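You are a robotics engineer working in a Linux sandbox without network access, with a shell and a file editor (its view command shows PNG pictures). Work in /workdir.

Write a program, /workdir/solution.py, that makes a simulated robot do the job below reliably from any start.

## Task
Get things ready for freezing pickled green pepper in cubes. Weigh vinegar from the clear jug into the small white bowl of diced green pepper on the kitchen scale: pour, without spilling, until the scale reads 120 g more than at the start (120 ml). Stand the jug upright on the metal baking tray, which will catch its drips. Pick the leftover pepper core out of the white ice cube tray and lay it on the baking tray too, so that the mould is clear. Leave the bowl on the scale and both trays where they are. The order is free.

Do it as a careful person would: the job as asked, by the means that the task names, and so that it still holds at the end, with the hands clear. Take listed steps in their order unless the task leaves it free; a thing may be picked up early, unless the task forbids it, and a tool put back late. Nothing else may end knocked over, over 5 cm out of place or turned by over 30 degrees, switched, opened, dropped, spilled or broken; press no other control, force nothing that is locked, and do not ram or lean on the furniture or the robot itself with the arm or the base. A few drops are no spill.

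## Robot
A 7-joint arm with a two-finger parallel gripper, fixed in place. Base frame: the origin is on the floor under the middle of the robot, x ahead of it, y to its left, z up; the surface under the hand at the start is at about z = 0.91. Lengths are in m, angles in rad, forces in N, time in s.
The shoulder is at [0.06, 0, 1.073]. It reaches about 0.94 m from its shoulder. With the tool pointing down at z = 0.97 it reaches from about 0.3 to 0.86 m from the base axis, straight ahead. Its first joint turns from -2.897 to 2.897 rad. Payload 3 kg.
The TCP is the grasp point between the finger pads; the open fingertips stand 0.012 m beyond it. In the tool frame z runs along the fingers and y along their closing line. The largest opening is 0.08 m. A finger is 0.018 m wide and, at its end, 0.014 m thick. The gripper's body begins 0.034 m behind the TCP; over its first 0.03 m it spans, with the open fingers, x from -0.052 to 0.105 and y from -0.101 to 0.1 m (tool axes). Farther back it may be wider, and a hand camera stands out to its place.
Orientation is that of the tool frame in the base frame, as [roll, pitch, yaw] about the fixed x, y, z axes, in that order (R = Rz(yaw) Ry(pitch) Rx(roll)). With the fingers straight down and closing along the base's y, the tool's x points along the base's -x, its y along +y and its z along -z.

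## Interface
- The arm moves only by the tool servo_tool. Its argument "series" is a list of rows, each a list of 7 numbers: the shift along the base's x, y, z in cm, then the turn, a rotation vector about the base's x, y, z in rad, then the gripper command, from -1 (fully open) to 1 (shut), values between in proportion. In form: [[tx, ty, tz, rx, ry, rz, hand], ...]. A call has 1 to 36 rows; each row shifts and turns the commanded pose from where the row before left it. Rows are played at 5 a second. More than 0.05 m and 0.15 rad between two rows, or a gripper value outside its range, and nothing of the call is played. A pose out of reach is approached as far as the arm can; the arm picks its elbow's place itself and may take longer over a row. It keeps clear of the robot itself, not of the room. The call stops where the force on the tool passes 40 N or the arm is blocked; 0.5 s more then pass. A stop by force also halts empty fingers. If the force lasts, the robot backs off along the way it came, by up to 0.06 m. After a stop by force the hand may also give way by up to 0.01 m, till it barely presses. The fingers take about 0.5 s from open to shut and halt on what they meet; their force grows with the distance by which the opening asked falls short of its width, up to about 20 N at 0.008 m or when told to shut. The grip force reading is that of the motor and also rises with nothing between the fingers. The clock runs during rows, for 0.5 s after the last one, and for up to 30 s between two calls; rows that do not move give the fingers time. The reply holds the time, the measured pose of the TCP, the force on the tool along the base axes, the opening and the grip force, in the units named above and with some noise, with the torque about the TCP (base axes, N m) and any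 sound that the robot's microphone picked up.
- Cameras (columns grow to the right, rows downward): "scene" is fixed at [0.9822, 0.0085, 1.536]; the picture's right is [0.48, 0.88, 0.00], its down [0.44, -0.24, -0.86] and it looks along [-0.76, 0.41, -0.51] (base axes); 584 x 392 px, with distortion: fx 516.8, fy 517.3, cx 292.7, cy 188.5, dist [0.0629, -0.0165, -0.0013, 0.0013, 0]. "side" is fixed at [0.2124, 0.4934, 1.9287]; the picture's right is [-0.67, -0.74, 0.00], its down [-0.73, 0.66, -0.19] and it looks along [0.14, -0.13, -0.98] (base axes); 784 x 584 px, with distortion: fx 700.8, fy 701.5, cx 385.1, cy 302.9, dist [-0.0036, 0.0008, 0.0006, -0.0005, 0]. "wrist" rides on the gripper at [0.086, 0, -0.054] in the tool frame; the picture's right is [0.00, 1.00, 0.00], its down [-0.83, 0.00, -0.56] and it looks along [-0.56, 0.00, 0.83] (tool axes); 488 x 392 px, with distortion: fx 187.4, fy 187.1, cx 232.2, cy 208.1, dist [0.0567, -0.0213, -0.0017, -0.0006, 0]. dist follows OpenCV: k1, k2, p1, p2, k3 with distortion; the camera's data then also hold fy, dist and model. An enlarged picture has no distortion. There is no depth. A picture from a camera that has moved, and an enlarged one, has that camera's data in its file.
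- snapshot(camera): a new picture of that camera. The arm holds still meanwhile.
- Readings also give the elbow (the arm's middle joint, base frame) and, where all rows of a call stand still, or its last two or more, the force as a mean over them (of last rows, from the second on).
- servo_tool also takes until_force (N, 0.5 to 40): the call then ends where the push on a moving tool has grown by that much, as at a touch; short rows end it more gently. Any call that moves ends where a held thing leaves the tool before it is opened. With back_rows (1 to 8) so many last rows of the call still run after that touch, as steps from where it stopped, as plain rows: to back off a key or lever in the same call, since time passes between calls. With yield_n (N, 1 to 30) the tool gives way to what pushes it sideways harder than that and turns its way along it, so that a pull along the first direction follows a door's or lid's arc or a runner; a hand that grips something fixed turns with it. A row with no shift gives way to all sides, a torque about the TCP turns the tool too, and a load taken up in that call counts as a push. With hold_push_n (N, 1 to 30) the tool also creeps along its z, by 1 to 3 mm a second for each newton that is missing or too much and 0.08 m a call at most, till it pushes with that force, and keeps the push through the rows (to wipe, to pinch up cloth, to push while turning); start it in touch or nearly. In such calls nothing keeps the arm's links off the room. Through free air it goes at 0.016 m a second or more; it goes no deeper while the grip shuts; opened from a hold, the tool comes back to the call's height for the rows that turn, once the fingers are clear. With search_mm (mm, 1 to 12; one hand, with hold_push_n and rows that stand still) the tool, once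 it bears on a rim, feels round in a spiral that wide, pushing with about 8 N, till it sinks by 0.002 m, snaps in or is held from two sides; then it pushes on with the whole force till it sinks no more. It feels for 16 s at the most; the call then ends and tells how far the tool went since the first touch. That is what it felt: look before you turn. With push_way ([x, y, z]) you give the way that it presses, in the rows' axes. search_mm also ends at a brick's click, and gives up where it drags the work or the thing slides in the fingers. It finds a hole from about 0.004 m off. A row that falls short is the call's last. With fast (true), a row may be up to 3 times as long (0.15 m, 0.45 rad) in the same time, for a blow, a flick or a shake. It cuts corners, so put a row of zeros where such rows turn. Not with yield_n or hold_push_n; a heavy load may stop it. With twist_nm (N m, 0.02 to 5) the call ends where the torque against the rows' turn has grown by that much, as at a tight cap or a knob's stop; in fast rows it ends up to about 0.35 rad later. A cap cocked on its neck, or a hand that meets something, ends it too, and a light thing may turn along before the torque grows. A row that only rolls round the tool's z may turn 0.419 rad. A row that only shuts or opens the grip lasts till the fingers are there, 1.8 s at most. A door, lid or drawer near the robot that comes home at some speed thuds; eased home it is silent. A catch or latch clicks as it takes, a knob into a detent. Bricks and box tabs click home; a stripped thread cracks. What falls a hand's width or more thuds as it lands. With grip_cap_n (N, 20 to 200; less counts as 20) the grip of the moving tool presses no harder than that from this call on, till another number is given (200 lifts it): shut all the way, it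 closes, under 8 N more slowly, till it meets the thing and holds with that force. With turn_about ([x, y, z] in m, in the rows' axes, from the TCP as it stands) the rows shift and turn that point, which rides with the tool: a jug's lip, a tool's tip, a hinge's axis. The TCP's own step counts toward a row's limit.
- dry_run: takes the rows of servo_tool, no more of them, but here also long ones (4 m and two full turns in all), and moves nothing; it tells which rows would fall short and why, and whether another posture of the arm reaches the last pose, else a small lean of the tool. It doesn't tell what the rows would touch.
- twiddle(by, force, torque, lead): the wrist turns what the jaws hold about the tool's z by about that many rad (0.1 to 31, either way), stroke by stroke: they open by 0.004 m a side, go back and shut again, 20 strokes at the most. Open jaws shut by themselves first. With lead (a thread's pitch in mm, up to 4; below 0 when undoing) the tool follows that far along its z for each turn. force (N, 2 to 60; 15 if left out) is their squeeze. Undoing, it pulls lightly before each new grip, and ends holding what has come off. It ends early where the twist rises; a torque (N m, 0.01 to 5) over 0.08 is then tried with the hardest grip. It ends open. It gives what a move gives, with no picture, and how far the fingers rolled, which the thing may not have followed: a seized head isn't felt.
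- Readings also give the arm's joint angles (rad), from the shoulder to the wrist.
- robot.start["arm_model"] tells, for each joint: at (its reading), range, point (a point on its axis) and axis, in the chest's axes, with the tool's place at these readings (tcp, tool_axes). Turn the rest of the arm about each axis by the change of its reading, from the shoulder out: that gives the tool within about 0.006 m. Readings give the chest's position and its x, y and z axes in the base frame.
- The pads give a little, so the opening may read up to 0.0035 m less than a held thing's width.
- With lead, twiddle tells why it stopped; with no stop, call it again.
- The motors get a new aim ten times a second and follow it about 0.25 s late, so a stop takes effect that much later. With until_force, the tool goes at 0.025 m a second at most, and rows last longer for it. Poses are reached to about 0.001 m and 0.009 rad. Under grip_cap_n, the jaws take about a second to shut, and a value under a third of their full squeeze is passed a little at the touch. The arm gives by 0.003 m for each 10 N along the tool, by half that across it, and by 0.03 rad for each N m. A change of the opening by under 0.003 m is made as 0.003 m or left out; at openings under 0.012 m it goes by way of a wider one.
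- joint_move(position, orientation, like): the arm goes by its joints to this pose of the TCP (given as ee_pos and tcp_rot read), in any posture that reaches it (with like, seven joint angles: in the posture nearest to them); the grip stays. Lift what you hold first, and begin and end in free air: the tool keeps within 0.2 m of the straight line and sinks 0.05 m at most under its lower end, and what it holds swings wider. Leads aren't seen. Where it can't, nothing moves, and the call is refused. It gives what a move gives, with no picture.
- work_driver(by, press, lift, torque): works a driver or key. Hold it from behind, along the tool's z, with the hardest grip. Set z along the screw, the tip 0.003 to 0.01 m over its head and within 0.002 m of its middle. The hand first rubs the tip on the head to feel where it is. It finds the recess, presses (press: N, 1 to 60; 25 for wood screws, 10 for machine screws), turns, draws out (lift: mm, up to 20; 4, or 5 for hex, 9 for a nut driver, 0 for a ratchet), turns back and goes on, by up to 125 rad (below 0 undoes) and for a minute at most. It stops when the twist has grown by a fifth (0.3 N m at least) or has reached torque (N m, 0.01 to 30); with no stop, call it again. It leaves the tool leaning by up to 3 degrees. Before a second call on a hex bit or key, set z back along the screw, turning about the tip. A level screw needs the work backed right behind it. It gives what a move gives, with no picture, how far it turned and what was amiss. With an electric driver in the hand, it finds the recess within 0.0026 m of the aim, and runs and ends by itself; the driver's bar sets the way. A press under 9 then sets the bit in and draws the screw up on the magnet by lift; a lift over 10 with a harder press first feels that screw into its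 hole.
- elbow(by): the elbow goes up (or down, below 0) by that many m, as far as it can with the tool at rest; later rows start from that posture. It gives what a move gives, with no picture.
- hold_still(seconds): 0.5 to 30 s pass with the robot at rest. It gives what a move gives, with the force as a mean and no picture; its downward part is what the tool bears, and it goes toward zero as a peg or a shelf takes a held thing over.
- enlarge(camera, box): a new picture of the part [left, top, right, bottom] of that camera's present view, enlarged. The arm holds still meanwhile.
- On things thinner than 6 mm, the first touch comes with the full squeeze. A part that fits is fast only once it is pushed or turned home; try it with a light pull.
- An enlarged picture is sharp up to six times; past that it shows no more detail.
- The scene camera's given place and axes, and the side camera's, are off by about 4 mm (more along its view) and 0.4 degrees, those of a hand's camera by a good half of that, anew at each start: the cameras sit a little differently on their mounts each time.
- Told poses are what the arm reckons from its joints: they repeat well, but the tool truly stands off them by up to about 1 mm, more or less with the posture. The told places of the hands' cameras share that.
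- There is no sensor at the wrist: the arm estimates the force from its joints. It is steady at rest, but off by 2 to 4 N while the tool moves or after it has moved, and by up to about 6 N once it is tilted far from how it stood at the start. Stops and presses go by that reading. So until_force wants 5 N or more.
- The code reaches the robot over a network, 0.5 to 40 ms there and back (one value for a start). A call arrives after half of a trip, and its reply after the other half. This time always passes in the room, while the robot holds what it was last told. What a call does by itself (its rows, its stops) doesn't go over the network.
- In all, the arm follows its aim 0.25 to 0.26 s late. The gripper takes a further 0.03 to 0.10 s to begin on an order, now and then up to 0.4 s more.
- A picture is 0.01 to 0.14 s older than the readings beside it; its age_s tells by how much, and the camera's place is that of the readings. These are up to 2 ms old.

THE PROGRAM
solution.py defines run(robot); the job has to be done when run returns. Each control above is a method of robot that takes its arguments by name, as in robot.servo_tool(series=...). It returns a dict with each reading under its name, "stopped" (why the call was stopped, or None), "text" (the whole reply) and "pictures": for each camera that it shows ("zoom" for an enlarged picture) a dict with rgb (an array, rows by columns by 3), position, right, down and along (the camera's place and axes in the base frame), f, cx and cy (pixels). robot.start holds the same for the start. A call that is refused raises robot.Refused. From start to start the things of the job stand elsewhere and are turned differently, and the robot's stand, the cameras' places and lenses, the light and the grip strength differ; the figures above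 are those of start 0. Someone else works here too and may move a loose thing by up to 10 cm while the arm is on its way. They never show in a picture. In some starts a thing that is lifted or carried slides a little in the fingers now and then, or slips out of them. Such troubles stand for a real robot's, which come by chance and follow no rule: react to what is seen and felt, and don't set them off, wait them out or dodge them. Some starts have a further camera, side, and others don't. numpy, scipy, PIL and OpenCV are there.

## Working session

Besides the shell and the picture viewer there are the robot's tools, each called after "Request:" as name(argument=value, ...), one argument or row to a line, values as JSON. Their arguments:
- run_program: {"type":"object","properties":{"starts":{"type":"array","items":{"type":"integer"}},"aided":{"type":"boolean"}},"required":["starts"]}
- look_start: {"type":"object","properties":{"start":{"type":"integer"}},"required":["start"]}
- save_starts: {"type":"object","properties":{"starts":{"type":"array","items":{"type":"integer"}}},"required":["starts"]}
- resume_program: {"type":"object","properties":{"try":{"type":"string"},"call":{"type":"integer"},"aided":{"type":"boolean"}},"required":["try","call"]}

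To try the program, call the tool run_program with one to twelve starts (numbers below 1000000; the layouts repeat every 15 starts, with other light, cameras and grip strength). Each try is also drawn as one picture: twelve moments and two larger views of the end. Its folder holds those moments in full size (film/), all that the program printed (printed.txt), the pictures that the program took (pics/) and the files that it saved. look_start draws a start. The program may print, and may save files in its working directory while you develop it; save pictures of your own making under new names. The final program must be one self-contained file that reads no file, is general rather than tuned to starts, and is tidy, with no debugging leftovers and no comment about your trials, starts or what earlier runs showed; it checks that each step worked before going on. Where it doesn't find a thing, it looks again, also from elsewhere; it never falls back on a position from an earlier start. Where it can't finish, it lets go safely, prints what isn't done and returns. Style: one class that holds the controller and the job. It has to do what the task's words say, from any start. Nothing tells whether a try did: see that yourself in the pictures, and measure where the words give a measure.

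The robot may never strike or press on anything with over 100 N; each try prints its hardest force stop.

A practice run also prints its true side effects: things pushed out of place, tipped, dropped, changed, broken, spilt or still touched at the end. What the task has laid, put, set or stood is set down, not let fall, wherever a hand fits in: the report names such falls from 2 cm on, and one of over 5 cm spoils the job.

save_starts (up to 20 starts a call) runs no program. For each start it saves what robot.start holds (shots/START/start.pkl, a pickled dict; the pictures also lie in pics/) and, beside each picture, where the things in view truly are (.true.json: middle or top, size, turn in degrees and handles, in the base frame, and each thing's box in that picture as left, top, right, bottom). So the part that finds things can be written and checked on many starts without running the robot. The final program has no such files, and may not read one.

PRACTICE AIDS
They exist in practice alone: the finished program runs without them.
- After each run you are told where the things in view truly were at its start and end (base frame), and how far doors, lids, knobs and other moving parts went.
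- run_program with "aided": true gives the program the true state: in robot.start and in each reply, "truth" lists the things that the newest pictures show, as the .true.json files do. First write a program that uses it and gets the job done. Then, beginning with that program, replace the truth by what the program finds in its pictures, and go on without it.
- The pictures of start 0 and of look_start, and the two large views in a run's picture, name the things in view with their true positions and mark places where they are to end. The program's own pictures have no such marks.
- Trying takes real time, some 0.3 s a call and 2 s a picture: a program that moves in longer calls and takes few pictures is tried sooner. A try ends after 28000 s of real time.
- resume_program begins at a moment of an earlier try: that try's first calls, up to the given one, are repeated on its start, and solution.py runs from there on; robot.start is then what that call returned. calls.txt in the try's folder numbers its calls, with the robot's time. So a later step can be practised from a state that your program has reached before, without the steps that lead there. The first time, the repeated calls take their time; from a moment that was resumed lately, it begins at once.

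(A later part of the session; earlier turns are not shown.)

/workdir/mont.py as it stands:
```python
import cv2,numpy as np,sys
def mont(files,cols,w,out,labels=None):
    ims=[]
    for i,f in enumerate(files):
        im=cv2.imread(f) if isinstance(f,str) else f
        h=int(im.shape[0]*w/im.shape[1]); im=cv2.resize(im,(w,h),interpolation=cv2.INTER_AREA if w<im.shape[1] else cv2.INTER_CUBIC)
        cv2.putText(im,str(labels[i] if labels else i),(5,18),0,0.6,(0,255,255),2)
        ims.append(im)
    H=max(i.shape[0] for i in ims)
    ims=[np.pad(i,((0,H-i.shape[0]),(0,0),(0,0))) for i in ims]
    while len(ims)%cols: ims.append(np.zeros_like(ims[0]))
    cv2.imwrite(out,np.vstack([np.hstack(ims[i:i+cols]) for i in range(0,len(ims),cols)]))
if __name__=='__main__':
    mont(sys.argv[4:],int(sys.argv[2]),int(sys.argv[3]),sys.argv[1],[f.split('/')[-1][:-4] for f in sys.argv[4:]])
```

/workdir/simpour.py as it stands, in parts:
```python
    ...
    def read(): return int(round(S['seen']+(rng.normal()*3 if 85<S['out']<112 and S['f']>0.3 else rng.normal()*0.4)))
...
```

```bash
cd /workdir; sed -n 420,760p sol.py
```

```text
            return MOULD_TOP
        return TRAY_FLOOR if self.lies_on("tray", place, 0.3, 0.21) else 0.0

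    def highest_edge(self, places):
        """The height of the highest thing that a finger would land on at or right by these places."""
        rim = self.lies_on("tray", places, 0.306, 0.216) & ~self.lies_on("tray", places, 0.265, 0.175)
        low = rim | self.lies_on("scale", places, 0.226, 0.176)
        return np.max(np.select([self.lies_on("mould", places, 0.278, 0.113), low], [MOULD_TOP, SCALE_TOP]))

    def matches(self, name, pictures, near, reach, heading=None):
        """The (fit, place, heading) at which a thing's outline may lie, the best first."""
        parts, period, _ = SHAPES[name]
        if name == "jug":
            parts = [part + UP * min(self.floor_at(near), TRAY_FLOOR) for part in parts]
        outline = np.hstack(parts)
        headings = spin(np.arange(0, period, 5)) if heading is None else heading * spin(np.arange(-10, 11, 5))
        turns = np.outer(np.radians(np.arange(0, period if heading is None else 1, 3)), (0, 0, 1))

        def outline_at(poses):
            x, y, yaw = poses.T[..., None, None]
            return point(x + 1j * y + plan(outline) * np.exp(1j * yaw), outline[..., 2])

        target = point(near, outline[0, 0, 2])
        gauges = [[edge_gauge(picture, target, tolerance) for tolerance in (0.002, 0.0006)] for picture in pictures]
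        found = []
        for start in scan(pictures, parts, near, reach, headings):
            fits = []
            for rough, fine in gauges:
                pose = climb(rough, outline_at, start, (0.003, 0.003, 0.04))
                pose = climb(fine, outline_at, pose, (0.001, 0.001, 0.015))
                turn = turns[fine(outline_at(pose + turns)).mean(-1).argmax()]
                pose = climb(fine, outline_at, pose + turn, (0.001, 0.001, 0.015))
                fits.append(overall_fit(fine(outline_at(pose[None]))[0]))
            place = complex(*pose[:2])
            if name != "jug" or abs(place - self.places["scale"]) > 0.1 and abs(place - self.middle()) < 0.45:
                found.append((np.mean(fits), place, np.exp(1j * pose[2])))
        return sorted(found, key=lambda match: -match[0])

    def accept(self, name, matches, least=None):
        """Notes the best match as the thing's place, if it fits well enough."""
        fit, place, heading = max(matches, key=lambda match: match[0], default=(0, 0, 0))
        if fit <= (least or SHAPES[name][2]):
            return False
        self.places[name], self.headings[name] = place, heading
        return True

    def sightings(self, name, place, camera="wrist", reach=0.12, heading=None):
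        """The matches of a thing in a close-up of what lies around a place."""
        outline = np.hstack(SHAPES[name][0])
        picture = self.close_up(camera, place, outline[0, 0, 2], np.abs(plan(outline)).max() + 0.7 * reach)
        return [match for match in self.matches(name, [picture], place, reach, heading)
                if name != "jug" or vinegar_share(picture, match[1]) > 0.15]

    def update(self, name, camera="wrist"):
        """Looks for a thing around the place where it was last seen; tells whether it is there."""
        return self.accept(name, self.sightings(name, self.places[name], camera))

    def find_again(self, name):
        """Finds a thing anew without moving the arm. A far camera is believed only if it shows a real move."""
        known = self.places[name]
        for camera in self.camera_order():
            if self.update(name, camera):
                if camera != "wrist" and abs(self.places[name] - known) < 0.015:
                    self.places[name] = known
                return
        raise RuntimeError(f"no camera shows the {name}")

    def camera_order(self):
        return sorted(self.cameras, key=lambda camera: camera != "wrist")

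    def hover(self, place, height=TRAVEL):
        """Holds the open hand so that its camera looks down at a place from the robot's side."""
        self.opening = 0.08
        self.travel(self.sheltered(place), -self.headings["scale"], height)

    def middle(self):
        return (2 * self.places["tray"] + self.places["mould"] + self.places["scale"]) / 4

    def lookouts(self):
        """Takes the hand to one high place over the counter after another."""
        for offset in (-0.03 - 0.04j, 0.12 - 0.14j, 0.1 + 0.1j, -0.08 - 0.2j, -0.1 + 0.1j):
            self.hover(self.middle() + offset * self.headings["scale"], OVERVIEW)
            yield

    def locate(self, name):
        """Finds a thing from right above it: where it was last seen, or else where other views suggest."""
        def leads():
            if name in self.places:
                yield self.places[name]
            hints = []
            for _ in self.lookouts():
                wide = self.matches(name, [self.snapshot("scene"), self.snapshot("wrist")], self.middle(), 0.45)[:4]
                yield from (place for fit, place, _ in wide if fit > SHAPES[name][2])
                hints += wide
            yield from (place for _, place, _ in sorted(hints, key=lambda match: -match[0])[:12])

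        tried = []
        for place in leads():
            if any(abs(place - earlier) < 0.02 for earlier in tried):
                continue
            tried.append(place)
            found = []
            for offset in (0, 0.07 + 0.07j, 0.07 - 0.07j):
                self.hover(place + offset * self.headings["scale"], TRAVEL if name == "jug" else TRAVEL + 0.06)
                found += self.sightings(name, place)
                if not found or any(fit > 0.4 for fit, _, _ in found):
                    break
            if self.accept(name, found):
                return
        raise RuntimeError(f"the {name} is not to be seen")

    def find_bottle(self):
        """Notes where the tall red bottle stands, which the hand has to keep away from."""
        places, votes = square(self.middle(), 0.6, 0.005), 0
        for picture in (*self.cameras.values(), *map(self.snapshot, self.cameras)):
            for height in np.arange(-0.095, 0.24, 0.01):
                view, seen = top_view(picture, places, height)
                weight = np.interp(height, (-0.05, 0, 0.1, 0.17, 0.19), (-1, 1, 1, 2, -2))
                votes = votes + weight * (is_red(view) & seen)
        votes = ndimage.gaussian_filter(votes, 2)
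        if votes.max() > 10:
            self.places["bottle"] = places.flat[votes.argmax()]

    def find_core(self, picture, near, reach):
        """The place and axis of a red collar that has a green stem by it or lies where it is expected, or None."""
        height = self.floor_at(near) + 0.018
        for _ in range(2):
            places = square(near, reach, 0.001)
            view, seen = top_view(picture, places, height)
            red = cv2.morphologyEx(np.uint8(is_red(view) & seen), cv2.MORPH_CLOSE, np.ones((5, 5)))
            green, collars = places[is_green(view) & seen], []
            for contour in cv2.findContours(red, cv2.RETR_EXTERNAL, cv2.CHAIN_APPROX_NONE)[0]:
                hull = cv2.moments(cv2.convexHull(contour))
                if 150 < hull["m00"] < 2600:
                    place = places[0, 0] + 0.001 * complex(hull["m10"], hull["m01"]) / hull["m00"]
                    across = np.sqrt(complex(hull["mu20"] - hull["mu02"], 2 * hull["mu11"]) + 1e-9)
                    expected = abs(place - near) < 0.025 or self.floor_at(place) == MOULD_TOP
                    collars.append((np.sum(np.abs(green - place) < 0.04) + 25 * expected, place, 1j * unit(across)))
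            evidence, near, axis = max(collars, key=lambda collar: collar[0], default=(0, 0, 0))
            if evidence < 25:
                return None
            height, reach = self.floor_at(near) + 0.018, 0.06
        self.places["core"] = near
        return near, axis

    def locate_core(self):
        """Finds the core from right above it, and returns its place and axis."""
        def leads():
            yield self.places.get("core", self.places["mould"])
            for _ in self.lookouts():
                for camera in self.camera_order():
                    found = self.find_core(self.snapshot(camera), self.middle(), 0.5)
                    if found:
                        yield found[0]

        for place in leads():
            for _ in range(3):
                self.hover(place + 0.06 * self.headings["scale"])
                found = self.find_core(self.close_up("wrist", place, MOULD_TOP, 0.17), place, 0.2)
                if not found:
                    break
                if abs(found[0] - place) < 0.04:
                    return found
                place = found[0]
        raise RuntimeError("the core is not to be seen")

    def read_digits(self, picture):
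        """The number of grams that the display shows, or None."""
        facing = self.headings["scale"]
        for count, spacing in ((3, 0.0111), (2, 0.012), (1, 0.012)):
            places = square(self.places["scale"] + facing * DISPLAY, 0.052, spacing / 24, -1j * facing)
            ink = -cv2.GaussianBlur(top_view(picture, places, SCALE_TOP)[0].mean(-1)[::-1], (0, 0), 0.8)
            *digits, letter = (cv2.matchTemplate(ink, glyph, cv2.TM_CCOEFF_NORMED) for glyph in GLYPHS)
            letter[:11] = letter[:, :len(letter) // 2] = 0
            row, column = np.unravel_index(letter.argmax(), letter.shape)
            cells = np.array([[fits[row - 11:row - 4, max(left - 3, 0):max(left + 4, 1)].max() for fits in digits]
                              for left in column - 36 - 24 * np.arange(count + 1)])
            if letter.max() > 0.7 and cells[:-1].max(1).min() > 0.75 and cells[-1].max() < 0.6:
                return int(cells[:-1].argmax(1) @ 10 ** np.arange(count))
        return None

    def read_scale(self):
        """The first reading that a camera gives and that agrees with the last one, or None."""
        for camera in self.camera_order():
            display = self.places["scale"] + self.headings["scale"] * DISPLAY
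            grams = self.read_digits(self.close_up(camera, display, SCALE_TOP, 0.05))
            if grams is not None and (self.grams is None or -15 < grams - self.grams < 45):
                return grams
        return None

    def settle(self):
        """Waits till the scale reads the same twice."""
        last = None
        for attempt in range(8):
            self.state = self.robot.hold_still(seconds=0.5)
            grams = self.read_scale()
            if grams is None and attempt % 2:
                self.find_again("scale")
            if grams is not None and last is not None and abs(grams - last) <= attempt // 3:
                self.grams = grams
                return
            last = grams
        raise RuntimeError("the scale gives no steady reading")

    def survey(self):
        """Finds the scale and the trays, first roughly and then from close by."""
        self.calibrate()
        pictures = list(self.cameras.values())
        for bearing in (0, -25, 25, -50, None):
            for name in {"scale", "mould", "tray"} - set(self.places):
                self.accept(name, [match for picture in pictures
                                   for match in self.matches(name, [picture], self.shoulder + 0.2, 0.85)])
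            if len(self.places) >= 3:
                break
            if bearing is None:
                raise RuntimeError("the scale or a tray is not to be seen")
            self.move(point(self.shoulder + 0.32 * spin(bearing), OVERVIEW), until_force=10)
            pictures = [self.snapshot(camera) for camera in self.cameras]
        next(self.lookouts())
        self.calibrate()
        for name in [name for name in ("scale", "mould", "tray") if not self.update(name)]:
            self.locate(name)
        self.places["bowl"] = self.places["scale"] + 0.02 * self.headings["scale"]
        self.accept("jug", self.matches("jug", [self.snapshot("scene"), self.snapshot("wrist")], self.middle(), 0.45))

    # The core

    def core_spot(self, heading):
        """A place at an end of the tray, not so near the shoulder that the elbow must swing out, nor near the jug."""
        x, y = combinations(np.linspace(-0.085, 0.085, 18), np.linspace(-0.03, 0.03, 7)).T
        spots = self.places["tray"] + self.headings["tray"] * (x + 1j * y)
        cramped = np.maximum(0.335 - abs(spots - self.shoulder), 0)
        crowded = np.maximum(0.11 - self.gap_to("jug", spots, heading), 0)
        awkward = 0.3 * abs(y) - abs(x) + 0.02 * abs(spots - self.places["mould"])
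        return spots[np.argmin(20 * cramped + 5 * crowded + awkward)]

    def jug_spot(self):
        """The place on the tray at the other end from the core."""
        spots = self.places["tray"] + self.headings["tray"] * np.array([-0.06, 0.06])
        return spots[np.argmax(abs(spots - self.places.get("core", self.shoulder)))]

    def plan_core_grip(self, core, axis):
        """A grip on the core with room for the fingers and the hand: across it if possible, and not one that failed."""
        choices, floor, facing = [], self.floor_at(core), self.headings["scale"]
        shifts = np.linspace(-0.008, 0.008, 5)
        for angle, depth, ahead, aside in combinations(np.arange(0, 360, 30), (0.018, 0.0145), shifts, shifts):
            heading, skew, shift = axis * spin(angle), spin(angle).imag ** 2, complex(ahead, aside)
            place, opening, kind = core + heading * shift, 0.064 + 0.016 * skew, (angle % 180, depth)
            finger = rounded(0.018, 0.014, 0.001, 1j * (opening / 2 + 0.007))
            height = max(floor + depth, self.highest_edge(place + heading * np.r_[finger, -finger]) + 0.014)
            past_scale = max(((place + heading * HAND - self.places["scale"]) / facing).imag.max() - 0.205, 0)
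            cramped = past_scale + 0.004 * (heading / facing).real + (not self.has_room(place, heading))
            unsure = abs(height - floor - 0.018) + 0.01 * skew + 0.3 * abs(shift) + 0.008 * self.core_grips.count(kind)
            choices.append((cramped + unsure, kind, (place, heading, height, opening)))
        _, kind, grip = min(choices, key=lambda choice: choice[0])
        self.core_grips.append(kind)
        return grip

    def pick_core(self):
        core, axis = self.locate_core()
        self.update("mould")
        place, heading, height, self.opening = self.plan_core_grip(core, axis)
        self.travel(place, heading, height + 0.07)
        found = self.find_core(self.close_up("wrist", core, height, 0.06), core, 0.06)
        if not found or abs(found[0] - core) > 0.018:
            raise RuntimeError("the core has moved")
        self.move(point(place, height + 0.04))
        self.descend(place, height)
        # The core is soft: close in small steps, and stop at the first firm touch.
        self.opening -= 0.011
        while self.state["gripper_force"] < 5 and self.opening > 0.012:
            self.set_opening(self.opening - 0.0032, grip_cap_n=20)
        self.held = "core"
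        self.move(point(place, self.carrying_height(place)), speed=0.05)
        if not self.holds_something():
            raise RuntimeError("the core did not come up")

    def holds_something(self):
        return self.state["width"] > 0.008 and self.state["gripper_force"] > 2

    def carrying_height(self, places):
        """High over the mould, so that the core does not catch in it, and low elsewhere."""
        local = (places - self.places["mould"]) / self.headings["mould"]
        outside = np.maximum(abs(local.real) - 0.135, abs(local.imag) - 0.052)
        return np.interp(outside, (0.01, 0.045), (OVER_MOULD, CARRY_CORE))

    def lay_core(self):
        position, axes = self.pose()
        spot = self.core_spot(plan(axes[:, 0]))
        way = np.linspace(plan(position), spot, int(abs(spot - plan(position)) / 0.022) + 2)[1:]
        path = [position, *point(way, self.carrying_height(way)), point(spot, TRAY_FLOOR + 0.044)]
        self.play([self.row(shift) for shift in np.diff(path, axis=0)])
        if not self.holds_something():
            raise RuntimeError("the core slipped out")
        self.places["core"] = spot
        self.release_here(TRAY_FLOOR + 0.016)

    def release_here(self, lowest):
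        """Lowers the hand till what it holds touches down, and opens it."""
        self.move(point(plan(self.pose()[0]), lowest), speed=0.02, until_force=5)
        self.set_opening(min(self.state["width"] + 0.024, 0.08))
        self.held = None
        self.rise()

    def core_is_on_tray(self):
        place, _ = self.locate_core()
        self.update("tray")
        return self.lies_on("tray", place, 0.24, 0.15) and abs(place - self.jug_spot()) > 0.1

    def clear_mould(self):
        self.find_again("tray")
        self.pick_core()
        self.lay_core()
        if not self.core_is_on_tray():
            raise RuntimeError("the core lies off the tray")

    # The jug

    def handle_pose(self, angle=0, shift=0):
        """The place and heading of the hand on the jug's handle, were the jug turned and shifted by so much."""
        spout = self.headings["jug"] * spin(angle)
        return self.places["jug"] + shift - spout * self.handle_reach, spout

    def rim_pose(self, bearing, side, angle=0, shift=0):
        """The same for a pinch on its rim, at a bearing from the spout."""
        outward = self.headings["jug"] * spin(bearing + angle)
        return self.places["jug"] + shift + 0.057 * outward, 1j * side * outward

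    def come_to_jug(self, pose_of, opening):
        """Brings the fingers to just above a part of the jug, making sure on the way that it still stands there."""
        self.opening = opening
        place, heading = pose_of()
        self.travel(self.drawn_in(place), heading, TRAVEL + 0.02)
        if not self.accept("jug", self.sightings("jug", self.places["jug"], "wrist", 0.012, self.headings["jug"]), 0.22):
            raise RuntimeError("the jug has moved")
        place, heading = pose_of()
        self.move(point(place, OVER_JUG), frame(heading))
        self.move(point(place, 0.172))
        return place

    def plan_turn(self, shift=0):
```

```bash
cd /workdir; sed -n 760,1060p sol.py; cat aid.py
```

```text
    def plan_turn(self, shift=0):
        """The pinch and the turn that, with a shift, let the hand get at the jug's handle; None if there are none."""
        choices = []
        for bearing, side, angle in combinations(np.r_[-130:-49:20, 50:131:20], (-1, 1), np.arange(-180, 181, 15)):
            path = [self.rim_pose(bearing, side, share * angle, share * shift) for share in np.linspace(0, 1, 7)]
            handle = self.handle_pose(angle, shift)
            smooth = np.abs(np.diff([self.wrist_angle(*pose) for pose in path])).max() < 1
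            if (shift or abs(angle) > 20) and smooth and all(self.has_room(*pose) for pose in (*path, handle)):
                stretch = max(abs(place - self.shoulder) for place, _ in path) + abs(handle[0] - self.shoulder)
                later_turn = self.wrist_angle(self.staging_place(), self.pouring_heading()) - self.wrist_angle(*handle)
                choices.append((stretch + 0.02 * (abs(np.radians(angle)) + abs(later_turn)), bearing, side, angle))
        for _, bearing, side, angle in sorted(choices)[:40]:
            if all(self.reaches(*self.rim_pose(bearing, side, *way), OVER_JUG, PINCH) for way in ((), (angle, shift))):
                return bearing, side, angle, shift
        return None

    def turn_jug(self, bearing, side, angle, shift):
        """Takes the jug by its rim, turns and shifts it just above the counter, and sets it down."""
        self.descend(self.come_to_jug(lambda: self.rim_pose(bearing, side), 0.036), PINCH)
        self.set_opening(0, grip_cap_n=200)
        if self.state["width"] < 0.001:
            raise RuntimeError("the fingers missed the jug's rim")
        position = self.pose()[0]
        self.move(position + (0.025 if shift else 0.012) * UP, speed=0.03)
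        axis = point(self.places["jug"], position[2] - COUNTER) - position
        self.play(self.steps(point(shift, -COUNTER), UP * np.radians(angle), 0.05, 0.4), turn_about=axis.tolist())
        self.move(point(plan(self.pose()[0]), PINCH - 0.025), speed=0.02, until_force=8)
        self.set_opening(0.036)
        self.places["jug"] += shift
        self.locate("jug")

    def straighten_jug(self):
        """Moves the jug back to its last good place if it has landed where it may lean on the scale or the tray."""
        self.locate("jug")
        place = self.places["jug"]
        on_edge = self.lies_on("tray", place, 0.47, 0.38) and not self.lies_on("tray", place, *JUG_ROOM)
        if abs(self.good_place - place) > 0.02 and (on_edge or self.lies_on("scale", place, 0.39, 0.34)):
            turn = self.plan_turn(self.good_place - place)
            if turn:
                self.turn_jug(*turn)

    def grip_jug(self):
        self.locate("jug")
        self.find_bottle()
        for turns_left in (2, 1, 0):
            if self.has_room(*self.handle_pose()) and self.reaches(*self.handle_pose(), CARRY_JUG, HANDLE[2]):
                break
            turn = turns_left and self.plan_turn()
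            if not turn:
                raise RuntimeError("the jug stands where the hand cannot take it")
            self.turn_jug(*turn)
        # Fingers that meet under the top of the handle try again a little higher.
        for height in (HANDLE[2], HANDLE[2] + 0.004):
            place = self.come_to_jug(self.handle_pose, 0.064)
            if vinegar_share(self.snapshot("wrist"), self.places["jug"]) < 0.75:
                raise RuntimeError("the jug has moved")
            self.descend(place, self.floor_at(self.places["jug"]) + height)
            self.set_opening(0, grip_cap_n=20)
            if 0.017 < self.state["width"] < 0.026:
                self.held, self.good_place = "jug", self.places["jug"]
                return
            self.set_opening(0.064)
        raise RuntimeError("the fingers missed the jug's handle")

    def jug_points(self, points, holds, axes):
        """Where points of the held jug are from the TCP, for each of the holds."""
        pitch, ahead, above, beside = np.moveaxis(holds, -1, 0).reshape(4, *holds.shape[:-1], *[1] * (points.ndim - 1))
        x, y, z = np.moveaxis(points - HANDLE, -1, 0)
        cos, sin = np.cos(np.radians(pitch)), np.sin(np.radians(pitch))
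        return np.stack([cos * x + sin * z + ahead, y + beside, cos * z - sin * x + above], -1) @ axes.T

    def measure_hold(self, leeway):
        """Fits the jug's rim in the hand camera's picture, within so many degrees; tells whether it showed."""
        if not self.holds_something():
            raise RuntimeError("the jug slipped out")
        position, axes = self.pose()

        def rim_at(holds):
            return position + self.jug_points(JUG_RIM, holds, axes)

        pitches = np.arange(max(self.hold[0] - leeway, 0), min(self.hold[0] + leeway, 100) + 1, 1.5)
        slides = np.arange(-0.009, 0.007, 0.003)
        holds = combinations(pitches, self.hold[1] + slides, self.hold[2] + slides, (-0.002, 0, 0.002))
        picture = self.enlarge("wrist", rim_at(combinations(pitches, *self.hold[1:3, None], (-0.015, 0.015))))
        rough, fine = (edge_gauge(picture, position - 0.06 * axes[:, 2], tolerance) for tolerance in (0.0012, 0.0005))
        seeds = [part[rough(rim_at(part)).mean(-1).argmax()] for part in np.array_split(holds, len(pitches) // 3)]
        holds = np.array([climb(fine, rim_at, seed, (0.8, 0.0015, 0.0015, 0.001)) for seed in seeds])
        fits = [overall_fit(ratings) for ratings in fine(rim_at(holds))]
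        fits -= 6 * np.linalg.norm(holds[:, 1:] - self.hold[1:], axis=1)
        if fits.max() > 0.22:
            self.hold = holds[fits.argmax()]
        return fits.max() > 0.22

    def check_hold(self):
        """Follows the jug in the fingers, and calls for a new grip if it has slid far with much left to pour."""
        if self.measure_hold(12) and self.hold[1:3] @ (0.6, 0.8) < -0.017 and self.goal - self.grams > 40:
            raise RuntimeError("the jug is sliding out of the fingers")

    def jug_offset(self, local, axes, pitch=None):
        """From the TCP to a point of the jug, at its present pitch in the hand or another one."""
        return self.jug_points(local, np.array([self.hold[0] if pitch is None else pitch, *self.hold[1:3], 0]), axes)

    def pouring_heading(self):
        """Across the arm and along the display, so that the jug does not hide it."""
        return unit(self.places["bowl"] - 0.11j * self.headings["scale"] - self.shoulder) * spin(80)

    def staging_place(self):
        return self.places["bowl"] + self.pouring_heading() * (-0.25 + 0.11j)

    def lift_jug(self):
        """Lifts the jug, which pivots in the light grip, and lets it settle at a pitch that suits pouring."""
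        position, axes = self.pose()
        lip = self.places["jug"] + self.headings["jug"] * LIP[0]
        nearest = min(abs(self.places.get(name, lip + 1) - lip) for name in ("bowl", "bottle"))
        ahead = np.clip(nearest - 0.08, 0, 0.05 if self.floor_at(self.places["jug"]) else 0.025)
        self.hold = np.array([23, -0.004, -0.003, 0])
        self.move(position + axes @ [ahead, 0, 0.035], speed=0.025)
        self.move(position + axes @ [ahead, 0, 0.075], speed=0.02)
        self.move(point(plan(self.pose()[0]), CARRY_JUG), speed=0.06)
        stage, heading = point(self.staging_place(), CARRY_JUG), self.pouring_heading()
        self.move(stage, speed=0.08)
        self.swing(stage, heading)
        lean = 44
        self.hold[0] += lean
        for _ in range(4):
            self.move(stage, frame(heading, -lean), turn_speed=0.2)
            if not self.measure_hold(100) or self.hold[0] < lean + 11:
                break
            if self.hold[0] > 66:
                self.set_opening(0, grip_cap_n=200)
                return
            lean += np.clip(71 - self.hold[0], 3, 12)
        # Fingertips too near the jug's wall keep it from pivoting, so the next grip is farther back.
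        self.handle_reach = min(self.handle_reach + 0.003, 0.084)
        raise RuntimeError("the jug does not hang as it should")

    def pouring_pose(self, pitch):
        """The pose, at a pitch of the hand, with the lip over the bowl and the jug's belly clear of its rim."""
        heading, tilt = self.pouring_heading(), np.radians(pitch + self.hold[0])
        axes = frame(heading, pitch, -10)
        lip = point(self.places["bowl"] - 0.015 * heading, BOWL_RIM + 0.02 + 0.045 / np.tan(min(tilt, 1.4)))
        return lip - self.jug_offset(LIP, axes), axes

    def come_to_bowl(self):
        self.find_again("bowl")
        for tilt in (33, 44):
            self.check_hold()
            position, axes = self.pouring_pose(tilt - self.hold[0])
            self.move(point(plan(self.pose()[0]), max(position[2] - COUNTER, CARRY_JUG)), axes, 0.08, 0.2)
        self.move(position, speed=0.08)
        self.check_hold()
        self.update("bowl")
        self.pitch = self.brink - 5 - self.hold[0]
        self.aim = self.pouring_pose(self.pitch)
        self.move(*self.aim, 0.08, 0.2)

    def tilt_by(self, degrees):
        """Tilts the jug about its lip, from the last aim so that the noise of the readings stays out of the flow."""
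        self.pitch += degrees
        (start, start_axes), self.aim = self.aim, self.pouring_pose(self.pitch)
        self.play(self.steps(self.aim[0] - start, Rotation.from_matrix(self.aim[1] @ start_axes.T).as_rotvec(), 0.1, 0.4))

    def pour_portion(self):
        """Pours most of what is missing, or the last of it, steering the flow by the display."""
        first, clock, flow = self.grams, self.state["clock"], 0.0
        reserve = 24 if self.goal - first > 35 else 0.5
        for count in range(1, 80):
            missing = self.goal - self.grams
            if missing <= reserve + 0.6 * flow or self.pitch + self.hold[0] > 100:
                break
            wanted = np.clip(missing / 5, 1.2, 8)
            flowing = self.grams > first + 1
            self.tilt_by(max(0.045 * wanted + 0.1 * (wanted - flow), -1) if flowing else np.clip(missing / 50, 0.3, 2))
            grams = self.read_scale()
            if grams is None:
                break
            flow += 0.45 * ((grams - self.grams) / (self.state["clock"] - clock) - flow)
            self.grams, clock = grams, self.state["clock"]
            if flowing:
                self.brink = self.pitch + self.hold[0]
            if count % 8 == 0 and missing > 40:
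                self.check_hold()

    def pour(self):
        """Pours in portions, since the scale reads true only once the vinegar has come to rest."""
        self.come_to_bowl()
        for _ in range(8):
            self.pour_portion()
            self.tilt_by(-5)
            self.settle()
            if self.grams >= self.goal - 1:
                return
            if self.pitch + self.hold[0] > 94:
                break
            self.check_hold()
            self.tilt_by(4)
        raise RuntimeError("too little vinegar came out")

    def stand_jug(self):
        """Carries the jug to the tray, sets the front of its base down and draws it upright over that edge."""
        if self.aim:
            self.move(*self.pouring_pose(45 - self.hold[0]), 0.1, 0.4)
            self.aim = None
        heading, lean = unit(plan(self.pose()[1][:, 1])) / 1j, max(self.hold[0] - 40, 0)
        axes = frame(heading, -lean)
        level = max(self.pose()[0][2] - COUNTER, CARRY_JUG)
        self.move(point(plan(self.pose()[0]), level), speed=0.06)
        self.move(point(self.staging_place(), level), speed=0.08)
        self.move(None, axes, turn_speed=0.25)
        self.find_again("tray")
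        self.find_core(self.close_up("wrist", self.places["tray"], TRAY_FLOOR, 0.17), self.places["tray"], 0.17)
        spot = self.jug_spot()
        shares = np.linspace(1, 0, 19)
        toes = point(spot + (TOE[0] + 0.015 * shares) * heading, TRAY_FLOOR - 0.001 + 0.005 * shares)
        self.move(toes[0] + 0.046 * UP - self.jug_offset(TOE, axes), speed=0.08)
        self.set_opening(0, grip_cap_n=20)
        if not self.measure_hold(12):
            self.measure_hold(100)
        pitches = lean + shares * (self.hold[0] - lean)
        path = [toe - self.jug_offset(TOE, axes, pitch) for toe, pitch in zip(toes, pitches)]
        self.move(path[0], speed=0.04)
        self.play([self.row(shift) for shift in np.diff(path, axis=0)])
        self.places["jug"] = self.good_place = spot
        self.set_opening(0.06)
        self.held = None
        self.move(self.pose()[0] + 0.07 * axes[:, 2], speed=0.08)
        self.rise()

    def jug_is_on_tray(self):
        self.locate("jug")
        self.update("tray")
        return self.lies_on("tray", self.places["jug"], *JUG_ROOM)

    def weigh_vinegar(self):
        if self.good_place:
            self.straighten_jug()
        self.hover(self.places["scale"] - 0.1 * self.headings["scale"])
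        self.calibrate()
        self.find_again("scale")
        self.settle()
        self.goal = self.goal or self.grams + AMOUNT
        thirsty = self.grams < self.goal - 2
        if thirsty or not self.jug_is_on_tray():
            self.grip_jug()
            self.lift_jug()
            if thirsty:
                self.pour()
            self.stand_jug()
            if not self.jug_is_on_tray():
                raise RuntimeError("the jug stands off the tray")

    # The job

    def let_go(self):
        """Sets down whatever the hand still holds, and draws the hand back."""
        if self.held == "jug" and self.holds_something():
            try:
                self.stand_jug()
            except RuntimeError:
                self.move(point(self.staging_place(), CARRY_JUG), speed=0.05, until_force=10)
                self.release_here(HANDLE[2])
        elif self.held == "core" and self.holds_something():
            self.release_here(0.016)
        self.held = self.aim = None
        self.set_opening(max(self.opening, 0.045))
        self.rise()

    def attempt(self, step, tries):
        """Runs a step till it works; returns its last trouble if it never does."""
        for _ in range(tries):
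            try:
                step()
                return None
            except (RuntimeError, self.robot.Refused) as error:
                trouble = error
            try:
                self.let_go()
            except (RuntimeError, self.robot.Refused):
                pass
        return trouble

    def run(self):
        trouble = self.attempt(self.survey, 3)
        if trouble:
            print(f"Nothing is done: {trouble}.")
            return
        trouble = self.attempt(self.clear_mould, 10)
        if trouble:
            print(f"Not done: the core is not laid on the baking tray ({trouble}).")
        trouble = self.attempt(self.weigh_vinegar, 10)
        if trouble:
            print(f"Not done: weighing the vinegar and standing the jug on the baking tray ({trouble}).")
        if self.goal:
            print(f"The scale reads {self.grams - self.goal + AMOUNT} g more than at the start.")


def run(robot):
    Job(robot).run()


import pickle, traceback, time
cx=lambda t: complex(*t['centre'][:2]); hd=lambda t: np.exp(1j*np.radians(t['yaw']))
WATCH=False
class Spy:
    def __init__(s,r):
        s.r=r; s.start=dict(r.start); s.resumed(); s.T={}; s.n=0; s.fresh=set(); s.touched=set(); s.Refused=r.Refused; s.clock=0; s.take(r.start); s.lastpics=[]; s.qs=[]
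    def resumed(s):
        if 'wrist' not in s.start.get('pictures',{}) or 'arm_model' not in s.start:
            s.start['pictures']={c:s.r.snapshot(camera=c)['pictures'][c] for c in ('wrist','scene','side')}
            s.start.setdefault('arm_model',{'range':[[-2.897,2.897]]*6+[[-3.64774, 2.07694]]}); s.start.setdefault('chest position',[0,0,1.073])
    def take(s,rep):
        s.clock=rep.get('clock',s.clock)
        if 'truth' in rep: s.fresh={t['name'] for t in rep['truth']}
        for t in rep.get('truth',[]):
            old=s.T.get(t['name']); k='centre' if 'centre' in t else 'top'
            if old and k in old and t['name'] not in('green pepper chunk',*s.touched) and np.linalg.norm(np.subtract(old[k],t[k]))>0.004: print('  MOVED',t['name'],s.n,old[k],t[k])
            s.T[t['name']]=t
    def __getattr__(s,k):
        f=getattr(s.r,k)
        if not callable(f): return f
        def g(**a):
            try: rep=f(**a)
            except s.r.Refused as e: print('  REFUSED',k,e); raise
            s.n+=1
            if k!='dry_run':
                s.take(rep)
                if k in('enlarge','snapshot'): s.lastpics=list(rep['pictures'].values())
                known=('clock','ee_pos','tcp_rot','force','moment','width','gripper_force','joint angles','elbow','chest position','chest axes','mean force',"joints allow a turn about the tool's z of")
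                x=[l for l in rep['text'].split('\n') if l.split(':')[0] not in known and not l.startswith(('hardest press','stops so far'))]
                if k in('servo_tool','elbow'):
                    q=np.array(rep['joint angles']); s.qs.append(q)
                    if k=='elbow' or abs(np.sin(q[1:3]).prod())>0.3: print('  ELBOW',k,s.n,q.tolist(),rep['ee_pos'])
                    if k!='elbow' and any('lean' in l or 'thud' in l or 'out of reach' in l for l in x): print('  ALARM',s.n,x)
                if k in('servo_tool','hold_still') and (x or rep['stopped']): print('  !!',s.n,rep['clock'],str(rep['stopped'])[:80],[l[:150] for l in x if not l.startswith('stopped')],rep['ee_pos'],rep['force'],rep['joint angles'])
            elif not rep['text'].startswith('every'): print('  dry',rep['text'][:100])
            return rep
        return g
class Watched(Job):
    log=[]
    def keep(s,kind,pics,**k):
        s.log.append(dict(kind=kind,pics=pics,T=dict(s.robot.T),pose=s.pose(),clock=s.state['clock'],n=s.robot.n,hold=s.hold.copy(),places=dict(s.places),headings=dict(s.headings),**k))
    def say(s,*a): print(f'[{s.robot.n} {s.robot.clock:.0f}s]',*a)
    def true(s,name):
        T=s.robot.T; n={'scale':'small white bowl','bowl':'small white bowl','mould':'ice cube tray','tray':'baking tray','jug':'measuring jug'}[name]
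        if name=='tray' and 'tray' in T: return complex(*T['tray']['top'][:2]),hd(T['tray'])
        if n not in T: return None
        t=T[n]
        if name=='scale': f=hd(t)*-1j; return cx(t)-0.02*f,f
        if name=='jug': return cx(t)-0.0135*hd(t),-hd(t)
        return cx(t),hd(t)
    def matches(s,name,pictures,near,reach,heading=None):
        M=Job.matches(s,name,pictures,near,reach,heading); r=s.true(name); k=360/SHAPES[name][1]
        s.keep('find',pictures,name=name,near=near,reach=reach,true=r,heading=heading)
        s.say(' match',name,reach,[(round(float(m[0]),2),*((int(1000*abs(m[1]-r[0])),round(np.angle((m[2]/r[1])**k,deg=True)/k)) if r else (int(1000*abs(m[1]-near)),))) for m in M[:3]])
        return M
    def descend(s,place,height):
        if s.robot.lastpics and 'jug' in s.places and height>0.1: s.say(' share',round(vinegar_share(s.placed('wrist',s.robot.lastpics[0]),s.places['jug']),2),'true local',np.round(1000*(place-s.true('jug')[0])/s.true('jug')[1],1)); s.keep('share',s.robot.lastpics)
        s.robot.touched.add('measuring jug' if height>0.1 else 'red pepper core'); Job.descend(s,place,height)
    def find_bottle(s):
        Job.find_bottle(s); s.say(' bottle',np.round((s.places.get('bottle',9)-s.places['bowl'])/s.headings['scale'],3))
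    def find_core(s,picture,near,reach):
        r=Job.find_core(s,picture,near,reach); t=s.robot.T.get('red pepper core'); s.keep('core',[picture],near=near,reach=reach)
        s.say(' core',r and t and (np.round(1000*(r[0]-cx(t))/hd(t)),round(np.angle((r[1]/hd(t))**2,deg=True)/2)),t and (t['centre'],t['yaw'],t['tilt']), r is not None); return r
    def true_hold(s):
        t=s.robot.T.get('measuring jug')
        if not t: return np.zeros(4)
        p,G=s.pose(); c=G.T@(t['centre']-p); h=G.T@(t['handles'][0]-p)
        d=c-h; pitch=np.degrees(np.arctan2(-d[2],d[0])-np.arctan2(0.0075,0.0805))
        cands=np.arange(-30,110,0.1); e=[abs(np.degrees(np.arccos((G@frame(pitch=a))[2,2].clip(-1,1)))-t['tilt'])+0.3*abs(a-pitch) for a in cands]; pitch=cands[np.argmin(e)]
        sh=c-frame(pitch=pitch)@(np.array([-0.0145,0,0.0725])-HANDLE)
        return np.array([pitch,sh[0],sh[2],sh[1]])
    def calibrate(s):
        import builtins; g=globals(); o=g['overall_fit']; F=[]
        g['overall_fit']=lambda r:(F.append(o(r)),F[-1])[1]
        try: Job.calibrate(s)
        finally: g['overall_fit']=o
        s.keep('cal',s.robot.lastpics); s.say(' cal',round(F[0],2),np.round(s.mount['position']*1e3,1))
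    def measure_hold(s,leeway):
        g=globals(); o=g['overall_fit']; F=[]; pitch=s.hold[0]
        g['overall_fit']=lambda r:(F.append(o(r)),F[-1])[1]
        before=s.hold.copy(); fresh=None
        try: r=Job.measure_hold(s,leeway)
        finally: g['overall_fit']=o
        s.robot.lastpics=[s.placed('wrist',p) for p in s.robot.lastpics]; t=s.true_hold(); f=lambda h:np.round(h*[1,1e3,1e3,1e3],1).tolist()
        s.keep('hold',s.robot.lastpics,true=t,before=before,pitch=pitch,leeway=leeway,fresh=fresh)
        s.say(' hold',r,np.round(sorted(F)[::-1][:3],2),'exp',round(pitch,1),'got',f(s.hold),'true',f(t),'slide',round(-1e3*s.hold[1:3]@(.6,.8),1),round(-1e3*t[1:3]@(.6,.8),1),'w',s.state['width']); return r
    def read_digits(s,picture):
        r=Job.read_digits(s,picture)
        if r is None: s.say(' unread'); s.keep('unread',[picture])
        else: print(f'{s.pitch+s.hold[0]:.1f}:{r}',end=' ')
        return r
    lasth=None
    def play(s,rows,**o):
        try: Job.play(s,rows,**o)
        finally:
            if s.held=='jug' and s.robot.T and WATCH:
                keep=s.robot.lastpics; s.robot.enlarge(camera='wrist',box=[100,50,400,350]); s.robot.lastpics=keep; t=s.true_hold()*[1,1e3,1e3,1e3]; j=s.robot.T.get('measuring jug')
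                if j and (s.lasth is None or np.abs(t-s.lasth).max()>2): s.say('  HOLD',t.round(1).tolist(),'z',s.state['ee_pos'][2],'tilt',j['tilt'],'cz',j['centre'][2],'w',s.state['width'],'g',s.state['gripper_force'],traceback.extract_stack()[-3].name)
                s.lasth=t
    def attempt(s,step,tries):
        def watched():
            try: step()
            except Exception as e: s.say('TROUBLE',repr(e),traceback.extract_tb(e.__traceback__)[-1].name,[f.name for f in traceback.extract_tb(e.__traceback__)][1:]); raise
        return Job.attempt(s,watched,tries)
def wrap(name):
    def f(s,*a,**k):
        print(); l=s.state; s.say(name,'p',l['ee_pos'],'w',l['width'],'g',l['gripper_force'],'F',l['force']); return getattr(Job,name)(s,*a,**k)
    setattr(Watched,name,f)
for n in 'survey pick_core lay_core release_here core_is_on_tray grip_jug turn_jug straighten_jug lift_jug come_to_bowl pour_portion settle stand_jug jug_is_on_tray let_go'.split(): wrap(n)
def run(robot):
    import io,contextlib
    buf=io.StringIO(); t0=time.process_time()
    with contextlib.redirect_stdout(buf):
        j=Watched(Spy(robot))
        try: j.run()
        except Exception: print(traceback.format_exc())
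        print('cpu',time.process_time()-t0,'clock',j.robot.clock,'calls',j.robot.n,'qmin',np.min(j.robot.qs or [[0]],0).round(2).tolist(),'qmax',np.max(j.robot.qs or [[0]],0).round(2).tolist())
    open('out.txt','w').write(buf.getvalue())
    print('\n'.join(l[:200] for l in buf.getvalue().split('\n') if any(k in l for k in('TROUBLE','Error','Not done','Nothing','reads','MOVED','ELBOW','ALARM'))))
    pickle.dump(j.log,open('log.pkl','wb'))
```

```bash
cd /workdir; cat exp_drop.py; ls runs | tr '\n' ' '; echo; for d in runs/0{49,53,54,55,48,47,46,45,44,43,42,41,40}_*; do [ -f $d/out.txt ] && echo "$d $(grep -m1 come_to_bowl $d/out.txt | sed 's/.* w / w /' | cut -c1-30)"; done | awk '{print $1,$5}' | tr '\n' ';'
```

```text
def exp_run(s):
    r=s.robot; r.touched.add('measuring jug')
    s.opening=0; s.places['tray']=s.places['mould']=9+0j; s.headings['tray']=s.headings['mould']=1
    def look():
        r.enlarge(camera='wrist',box=[30,10,460,380]); return r.T['measuring jug']
    look(); home,spout=s.true('jug')
    for k,toe in enumerate(HEIGHTS):
        s.set_opening(0,grip_cap_n=CAP)
        p,G=s.pose()
        s.move(p+G@[0.01,0,0.035],speed=0.025); s.move(p+G@[0.01,0,0.066],speed=0.02)
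        j=look(); t=np.radians(j['tilt']); h=j['centre'][2]-0.91-0.0725*np.cos(t)-0.0655*np.sin(t)
        c=s.true('jug')[0]
        s.move(s.pose()[0]+point(home-0.015*spout-c,toe-h-COUNTER),speed=0.03); j=look(); c=s.true('jug')[0]
        print('drop from toe',toe,'tilt',j['tilt'],'g',s.state['gripper_force'],end=' ')
        s.set_opening(0.03); s.state=r.hold_still(seconds=1.5); s.opening=0.064
        s.move(point(plan(s.pose()[0]),0.25)); j=look(); c2,h2=s.true('jug')
        print('-> tilt',j['tilt'],'moved',np.round(1000*(c2-c)/spout),'turned',round(np.angle(h2/spout,deg=True)))
        if j['tilt']>3: break
        s.move(point(c2+h2*HANDLE[0],0.2),frame(h2)); s.move(point(c2+h2*HANDLE[0],HANDLE[2]),speed=0.08); spout=h2
Watched.run=exp_run
002_start12 003_start13 004_start12 005_start13 006_start13 007_start1 008_start1 011_start1 012_start0 012_start14 013_start0 013_start14 014_start2 014_start3 014_start4 014_start5 014_start6 014_start7 015_start8 015_start9 016_start9 017_start9 018_start9 019_start9 020_start9 021_start1 021_start10 021_start11 021_start9 022_start10 022_start12 022_start13 022_start14 022_start15 022_start16 022_start17 022_start18 023_start13 023_start15 024_start13 024_start15 025_start1 025_start13 025_start15 026_start10 026_start12 026_start14 026_start18 026_start19 026_start39 026_start54 026_start59 027_start18 028_start18 029_start18 030_start18 031_start10 031_start12 031_start18 031_start20 032_start18 033_start18 034_start21 034_start22 034_start23 034_start24 034_start25 034_start26 034_start27 034_start28 035_start27 036_start27 037_start27 038_start18 039_start18 040_start18 041_start29 041_start30 041_start31 041_start32 041_start33 041_start34 042_start33 043_start33 044_start33 045_start29 046_start29 046_start31 046_start32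 046_start34 046_start35 047_start29 047_start31 047_start35 047_start36 047_start37 048_start31 048_start38 048_start40 048_start41 049_start30 049_start42 049_start43 049_start44 049_start45 049_start46 050_start105 050_start106 050_start107 050_start108 050_start109 050_start110 050_start111 050_start112 050_start113 050_start114 050_start115 050_start116 051_start107 051_start108 052_start108 053_start107 054_start1 054_start12 054_start7 055_start31 055_start38 055_start51 055_start52 
runs/049_start30 40.6;runs/049_start42 22.4;runs/049_start43 40.2;runs/049_start44 27.2;runs/049_start45 31.5;runs/049_start46 30.2;runs/053_start107 23.3;runs/054_start1 40.5;runs/054_start12 21.5;runs/054_start7 30.6;runs/055_start31 ;runs/055_start38 41.9;runs/055_start51 26.9;runs/055_start52 27.1;runs/048_start31 ;runs/048_start38 ;runs/048_start40 ;runs/048_start41 ;runs/047_start29 ;runs/047_start31 ;runs/047_start35 ;runs/047_start36 ;runs/047_start37 ;runs/046_start29 ;runs/046_start31 ;runs/046_start32 ;runs/046_start34 ;runs/046_start35 ;runs/041_start29 29.3;runs/041_start30 39.8;runs/041_start31 40.1;runs/041_start32 42.2;runs/041_start33 39.5;runs/041_start34 43.2;runs/040_start18 27.9;
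```

```bash
cd /workdir; cat t_noside.py; cat exp_noside.py; cat show.sh; cat dev.py | head -60
```

```text
from dev import *
from sol import *
from multiprocessing import Pool
def one(s):
    d,th=start(s); j=Job.__new__(Job); j.places={}; j.headings={}; j.shoulder=0.06+0j
    b=th['small white bowl']; f=spin(b['yaw'])*-1j; c=complex(*b['centre'][:2])
    T=dict(scale=(c-.02*f,f),mould=(c+f*(-.3+.059j),f),tray=(complex(*th['tray']['top'][:2]),spin(th['tray']['yaw'])))
    out=[]
    for n in T:
        M=sorted([(round(float(m[0]),2),cam[:2],int(1000*abs(m[1]-T[n][0])),round(np.angle((m[2]/T[n][1])**(360/SHAPES[n][1]),deg=True))) for cam in ('scene','wrist') for m in j.matches(n,[d['pictures'][cam]],j.shoulder+.2,.85)],reverse=True)
        good=[m for m in M if m[2]<25 and abs(m[3])<10]; bad=[m for m in M if m not in good]
        out.append((n,good[:1],bad[:1],'WRONG' if M[0] in bad and M[0][0]>SHAPES[n][2] else 'none' if M[0][0]<=SHAPES[n][2] else ''))
    return s,out
if __name__=='__main__':
    with Pool(2) as P:
        for s,o in P.imap(one,range(60)):
            print(s,*[x for x in o if x[3] or x[1][0][0]-x[2][0][0]<0.06])

_init2=Job.__init__
def init2(s,robot):
    robot.start['pictures']={k:v for k,v in robot.start['pictures'].items() if k!='side'}
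    _init2(s,robot)
Job.__init__=init2
#!/bin/bash
sed "s/np.complex128//g; s/; the commanded pose is now the measured one//" runs/$1/out.txt | grep -v '^$' | cut -c1-${2:-210}
import pickle,json,numpy as np,cv2,glob,os
from mont import mont
def project(p,X):
    d=np.asarray(X,float)-p['position']
    z=d@p['along']; z=np.where(z>1e-3,z,1e-3); x=d@p['right']/z; y=d@p['down']/z
    if 'dist' in p:
        k1,k2,p1,p2,k3=p['dist']; r=np.minimum(x*x+y*y,2.8); g=1+k1*r+k2*r*r+k3*r**3
        x,y=x*g+2*p1*x*y+p2*(r+2*x*x),y*g+p1*(r+2*y*y)+2*p2*x*y
    return np.stack([p['cx']+p['f']*x,p['cy']+p.get('fy',p['f'])*y],-1)
def loadpic(f):
    f=f[:-4] if f.endswith('.png') else f
    p=json.load(open(f+'.json')); p={k:(np.array(v) if isinstance(v,list) else v) for k,v in p.items()}
    p['rgb']=cv2.imread(f+'.png')[...,::-1].copy(); return p
def start(s):
    d=pickle.load(open(f'shots/{s}/start.pkl','rb')); th={}
    for c in d['pictures']:
        for t in json.load(open(f'shots/{s}/pics/000_{c}.true.json'))['things']: th[t['name']]=t
    return d,th
def room(th):
    b=th['small white bowl']; a=np.radians(b['yaw']-90)
    return np.array([*b['centre'][:2],0]),np.array([[np.cos(a),-np.sin(a),0],[np.sin(a),np.cos(a),0],[0,0,1]])
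def rect(p,o,R,ur,vr,z,res):
    u,v=np.meshgrid(np.arange(ur[0],ur[1],res),np.arange(vr[1],vr[0],-res))
    X=np.stack([u,v,np.full_like(u,z)],-1)@R.T+o
    q=project(p,X).astype(np.float32)
    return cv2.remap(p['rgb'],q[...,0],q[...,1],cv2.INTER_LINEAR)
def gam(im,g=0.6): return (255*(im/255.)**g).astype(np.uint8)
def planeview(p,o,a,b,ar,br,res,step=0.01,g=0.7):
    u,v=np.meshgrid(np.arange(ar[0],ar[1],res),np.arange(br[1],br[0],-res))
    X=o+u[...,None]*a+v[...,None]*b
    q=project(p,X).astype(np.float32)
    im=gam(cv2.remap(p['rgb'],q[...,0],q[...,1],cv2.INTER_CUBIC),g)[...,::-1].copy(); ov=im.copy()
    if step:
      for k in range(int(ar[0]/step)-1,int(ar[1]/step)+1):
        x=int(round((k*step-ar[0])/res)); cv2.line(ov,(x,0),(x,3000),(0,255,0),1)
        if k%2==0: cv2.putText(im,str(int(round(k*step*1000))),(x-8,im.shape[0]-5),0,0.4,(0,255,255))
      for k in range(int(br[0]/step)-1,int(br[1]/step)+1):
        y=int(round((br[1]-k*step)/res)); cv2.line(ov,(0,y),(3000,y),(0,255,0),1)
        if k%2==0: cv2.putText(im,str(int(round(k*step*1000))),(0,y+4),0,0.4,(0,255,255))
    return cv2.addWeighted(im,0.8,ov,0.2,0)
```

```bash
cd /workdir; for r in 049_start30 049_start45 049_start43 049_start46; do grep -n "lift_jug" runs/$r/out.txt | head -1; n=$(grep -m1 "lift_jug" runs/$r/out.txt | sed 's/^\[\([0-9]*\) .*/\1/'); sed -n "$((n-1)),$((n+2))p" runs/$r/calls.txt | cut -c1-160; done; for r in 035_start27 036_start27 037_start27 038_start18 039_start18 040_start18; do echo $r; grep -h "drop from" runs/$r/out.txt runs/$r/printed.txt 2>/dev/null | cut -c1-200; done
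```

```text
41:[52 60s] lift_jug p [0.5292, 0.362, 1.0369] w 0.0221 g 20.3 F [1.0, -2.0, -0.5]
51 57.7 s servo_tool
52 60.4 s servo_tool
53 62.5 s servo_tool
54 65.0 s servo_tool
41:[54 65s] lift_jug p [0.5264, 0.3589, 1.0359] w 0.0221 g 19.2 F [-1.3, -0.9, -1.1]
53 62.2 s servo_tool
54 65.0 s servo_tool
55 67.1 s servo_tool
56 69.7 s servo_tool
41:[52 61s] lift_jug p [0.542, 0.2622, 1.0372] w 0.022 g 19.6 F [0.7, -0.8, 2.1]
51 57.9 s servo_tool
52 60.6 s servo_tool
53 62.9 s servo_tool
54 65.5 s servo_tool
42:[53 59s] lift_jug p [0.6017, 0.287, 1.0357] w 0.022 g 17.9 F [0.2, -0.6, -0.3]
52 56.5 s servo_tool
53 59.0 s servo_tool
54 61.3 s servo_tool
55 63.8 s servo_tool
035_start27
drop from toe 0.02 tilt 41 g 19.7 -> tilt 86 moved (-65-10j) turned 56
036_start27
drop from toe 0.03 tilt 15 g 25.2 -> tilt 14 moved (-112+62j) turned 90
037_start27
drop from toe 0.03 tilt 1 g 42.0 -> tilt 0 moved (-12-5j) turned 94
038_start18
039_start18
040_start18
```

```bash
cd /workdir; (cat sol.py aid.py; echo "HEIGHTS=[0.03,0.04,0.05]; CAP=200"; sed "s/^        print('drop from toe'/        print('Nothing drop from toe'/" exp_drop.py) > solution.py; python3 -c "import ast;ast.parse(open('solution.py').read())"
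```

```text
(no output)
```

Request:
resume_program(
  try="049_start30",
  call=52,
  aided=true,
)

```text
start 30: the program ran to its end; ended at 90 s after 27 calls; force stops 0; side effects: spilled 4 ml or g; something was spilt; picture: runs/056_start30/film.png
truly, at the start (base frame, m): measuring jug middle [0.576, 0.4, 0.982], turned -140.0 degrees; small white bowl middle [0.422, 0.653, 0.961], turned 135.0 degrees; tray top [0.315, 0.27, 0.914], turned 39.0 degrees; red pepper core middle [0.148, 0.489, 0.958], turned -140.0 degrees; baking tray middle [0.315, 0.27, 0.919], turned 39.0 degrees; dish soap flip lid middle [0.733, 0.454, 1.129], turned to -0.0 degrees (shut 0.0, open 150.0)
truly, at the end (base frame, m): measuring jug middle [0.646, 0.404, 0.982], turned -130.0 degrees; small white bowl middle [0.422, 0.653, 0.961], turned 135.0 degrees; tray top [0.315, 0.27, 0.914], turned 39.0 degrees; red pepper core middle [0.38, 0.32, 0.931], turned -141.0 degrees; dish soap flip lid middle [0.74, 0.461, 1.129], turned to -0.0 degrees (shut 0.0, open 150.0); dish soap middle [0.739, 0.46, 1.017], turned -54.0 degrees; plug middle [0.857, 0.305, 0.926], turned -45.0 degrees; kitchen scale tare button middle [0.386, 0.539, 0.929], slid to -0.0 (shut 0.0, open 0.002); baking tray middle [0.315, 0.27, 0.919], turned 39.0 degrees; tap spout middle [0.941, 0.12, 1.182], turned to 0.0 degrees (shut 0.0, open 60.0); green pepper chunk middle [0.447, 0.636, 0.935], turned -37.0 degrees; green pepper chunk middle [0.42, 0.622, 0.935], turned -94.0 degrees; green pepper chunk middle [0.449, 0.668, 0.935], turned 23.0 degrees; kitchen scale middle [0.408, 0.639, 0.919], turned -45.0 degrees; green pepper chunk middle [0.394, 0.64, 0.935], turned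 -149.0 degrees; green pepper chunk middle [0.397, 0.669, 0.935], turned 152.0 degrees
truly, parts that move: dish soap flip lid turns from 0 (shut) to 150 (open) degrees: -0 at the start, -0 to -0 on the way, -0 at the end; kitchen scale tare button slides from 0 (shut) to 2 (open) mm: -0 at the start, -0 to -0 on the way, -0 at the end; freezer door turns from 0 (shut) to 112 (open) degrees: 0 at the start, 0 to 0 on the way, 0 at the end; tap spout turns from 0 (shut) to 60 (open) degrees: 0 at the start, 0 to 0 on the way, 0 at the end
Nothing drop from toe 0.03 tilt 0 g 39.4 -> tilt 0 moved (14+3j) turned 29
Nothing drop from toe 0.04 tilt 1 g 40.0   MOVED dish soap flip lid 21 [0.733, 0.454, 1.129] [0.739, 0.462, 1.129]
  MOVED dish soap 21 [0.733, 0.455, 1.016] [0.738, 0.46, 1.017]
  MOVED dish soap flip lid 22 [0.739, 0.462, 1.129] [0.735, 0.457, 1.129]
  MOVED dish soap flip lid 24 [0.735, 0.456, 1.13] [0.739, 0.46, 1.129]
  ELBOW servo_tool 24 [-0.344, 1.316, 1.923, 1.4, -1.363, 1.953, -3.646] [0.6235, 0.3363, 1.1322]
  ALARM 24 ['out of reach, approached as far as the arm can: row 4 (row 4: joint 7 at its end (1 is at the shoulder); short by 0.004 m and 0.017 rad)']
    raise RuntimeError("the arm fell short")
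RuntimeError: the arm fell short
```

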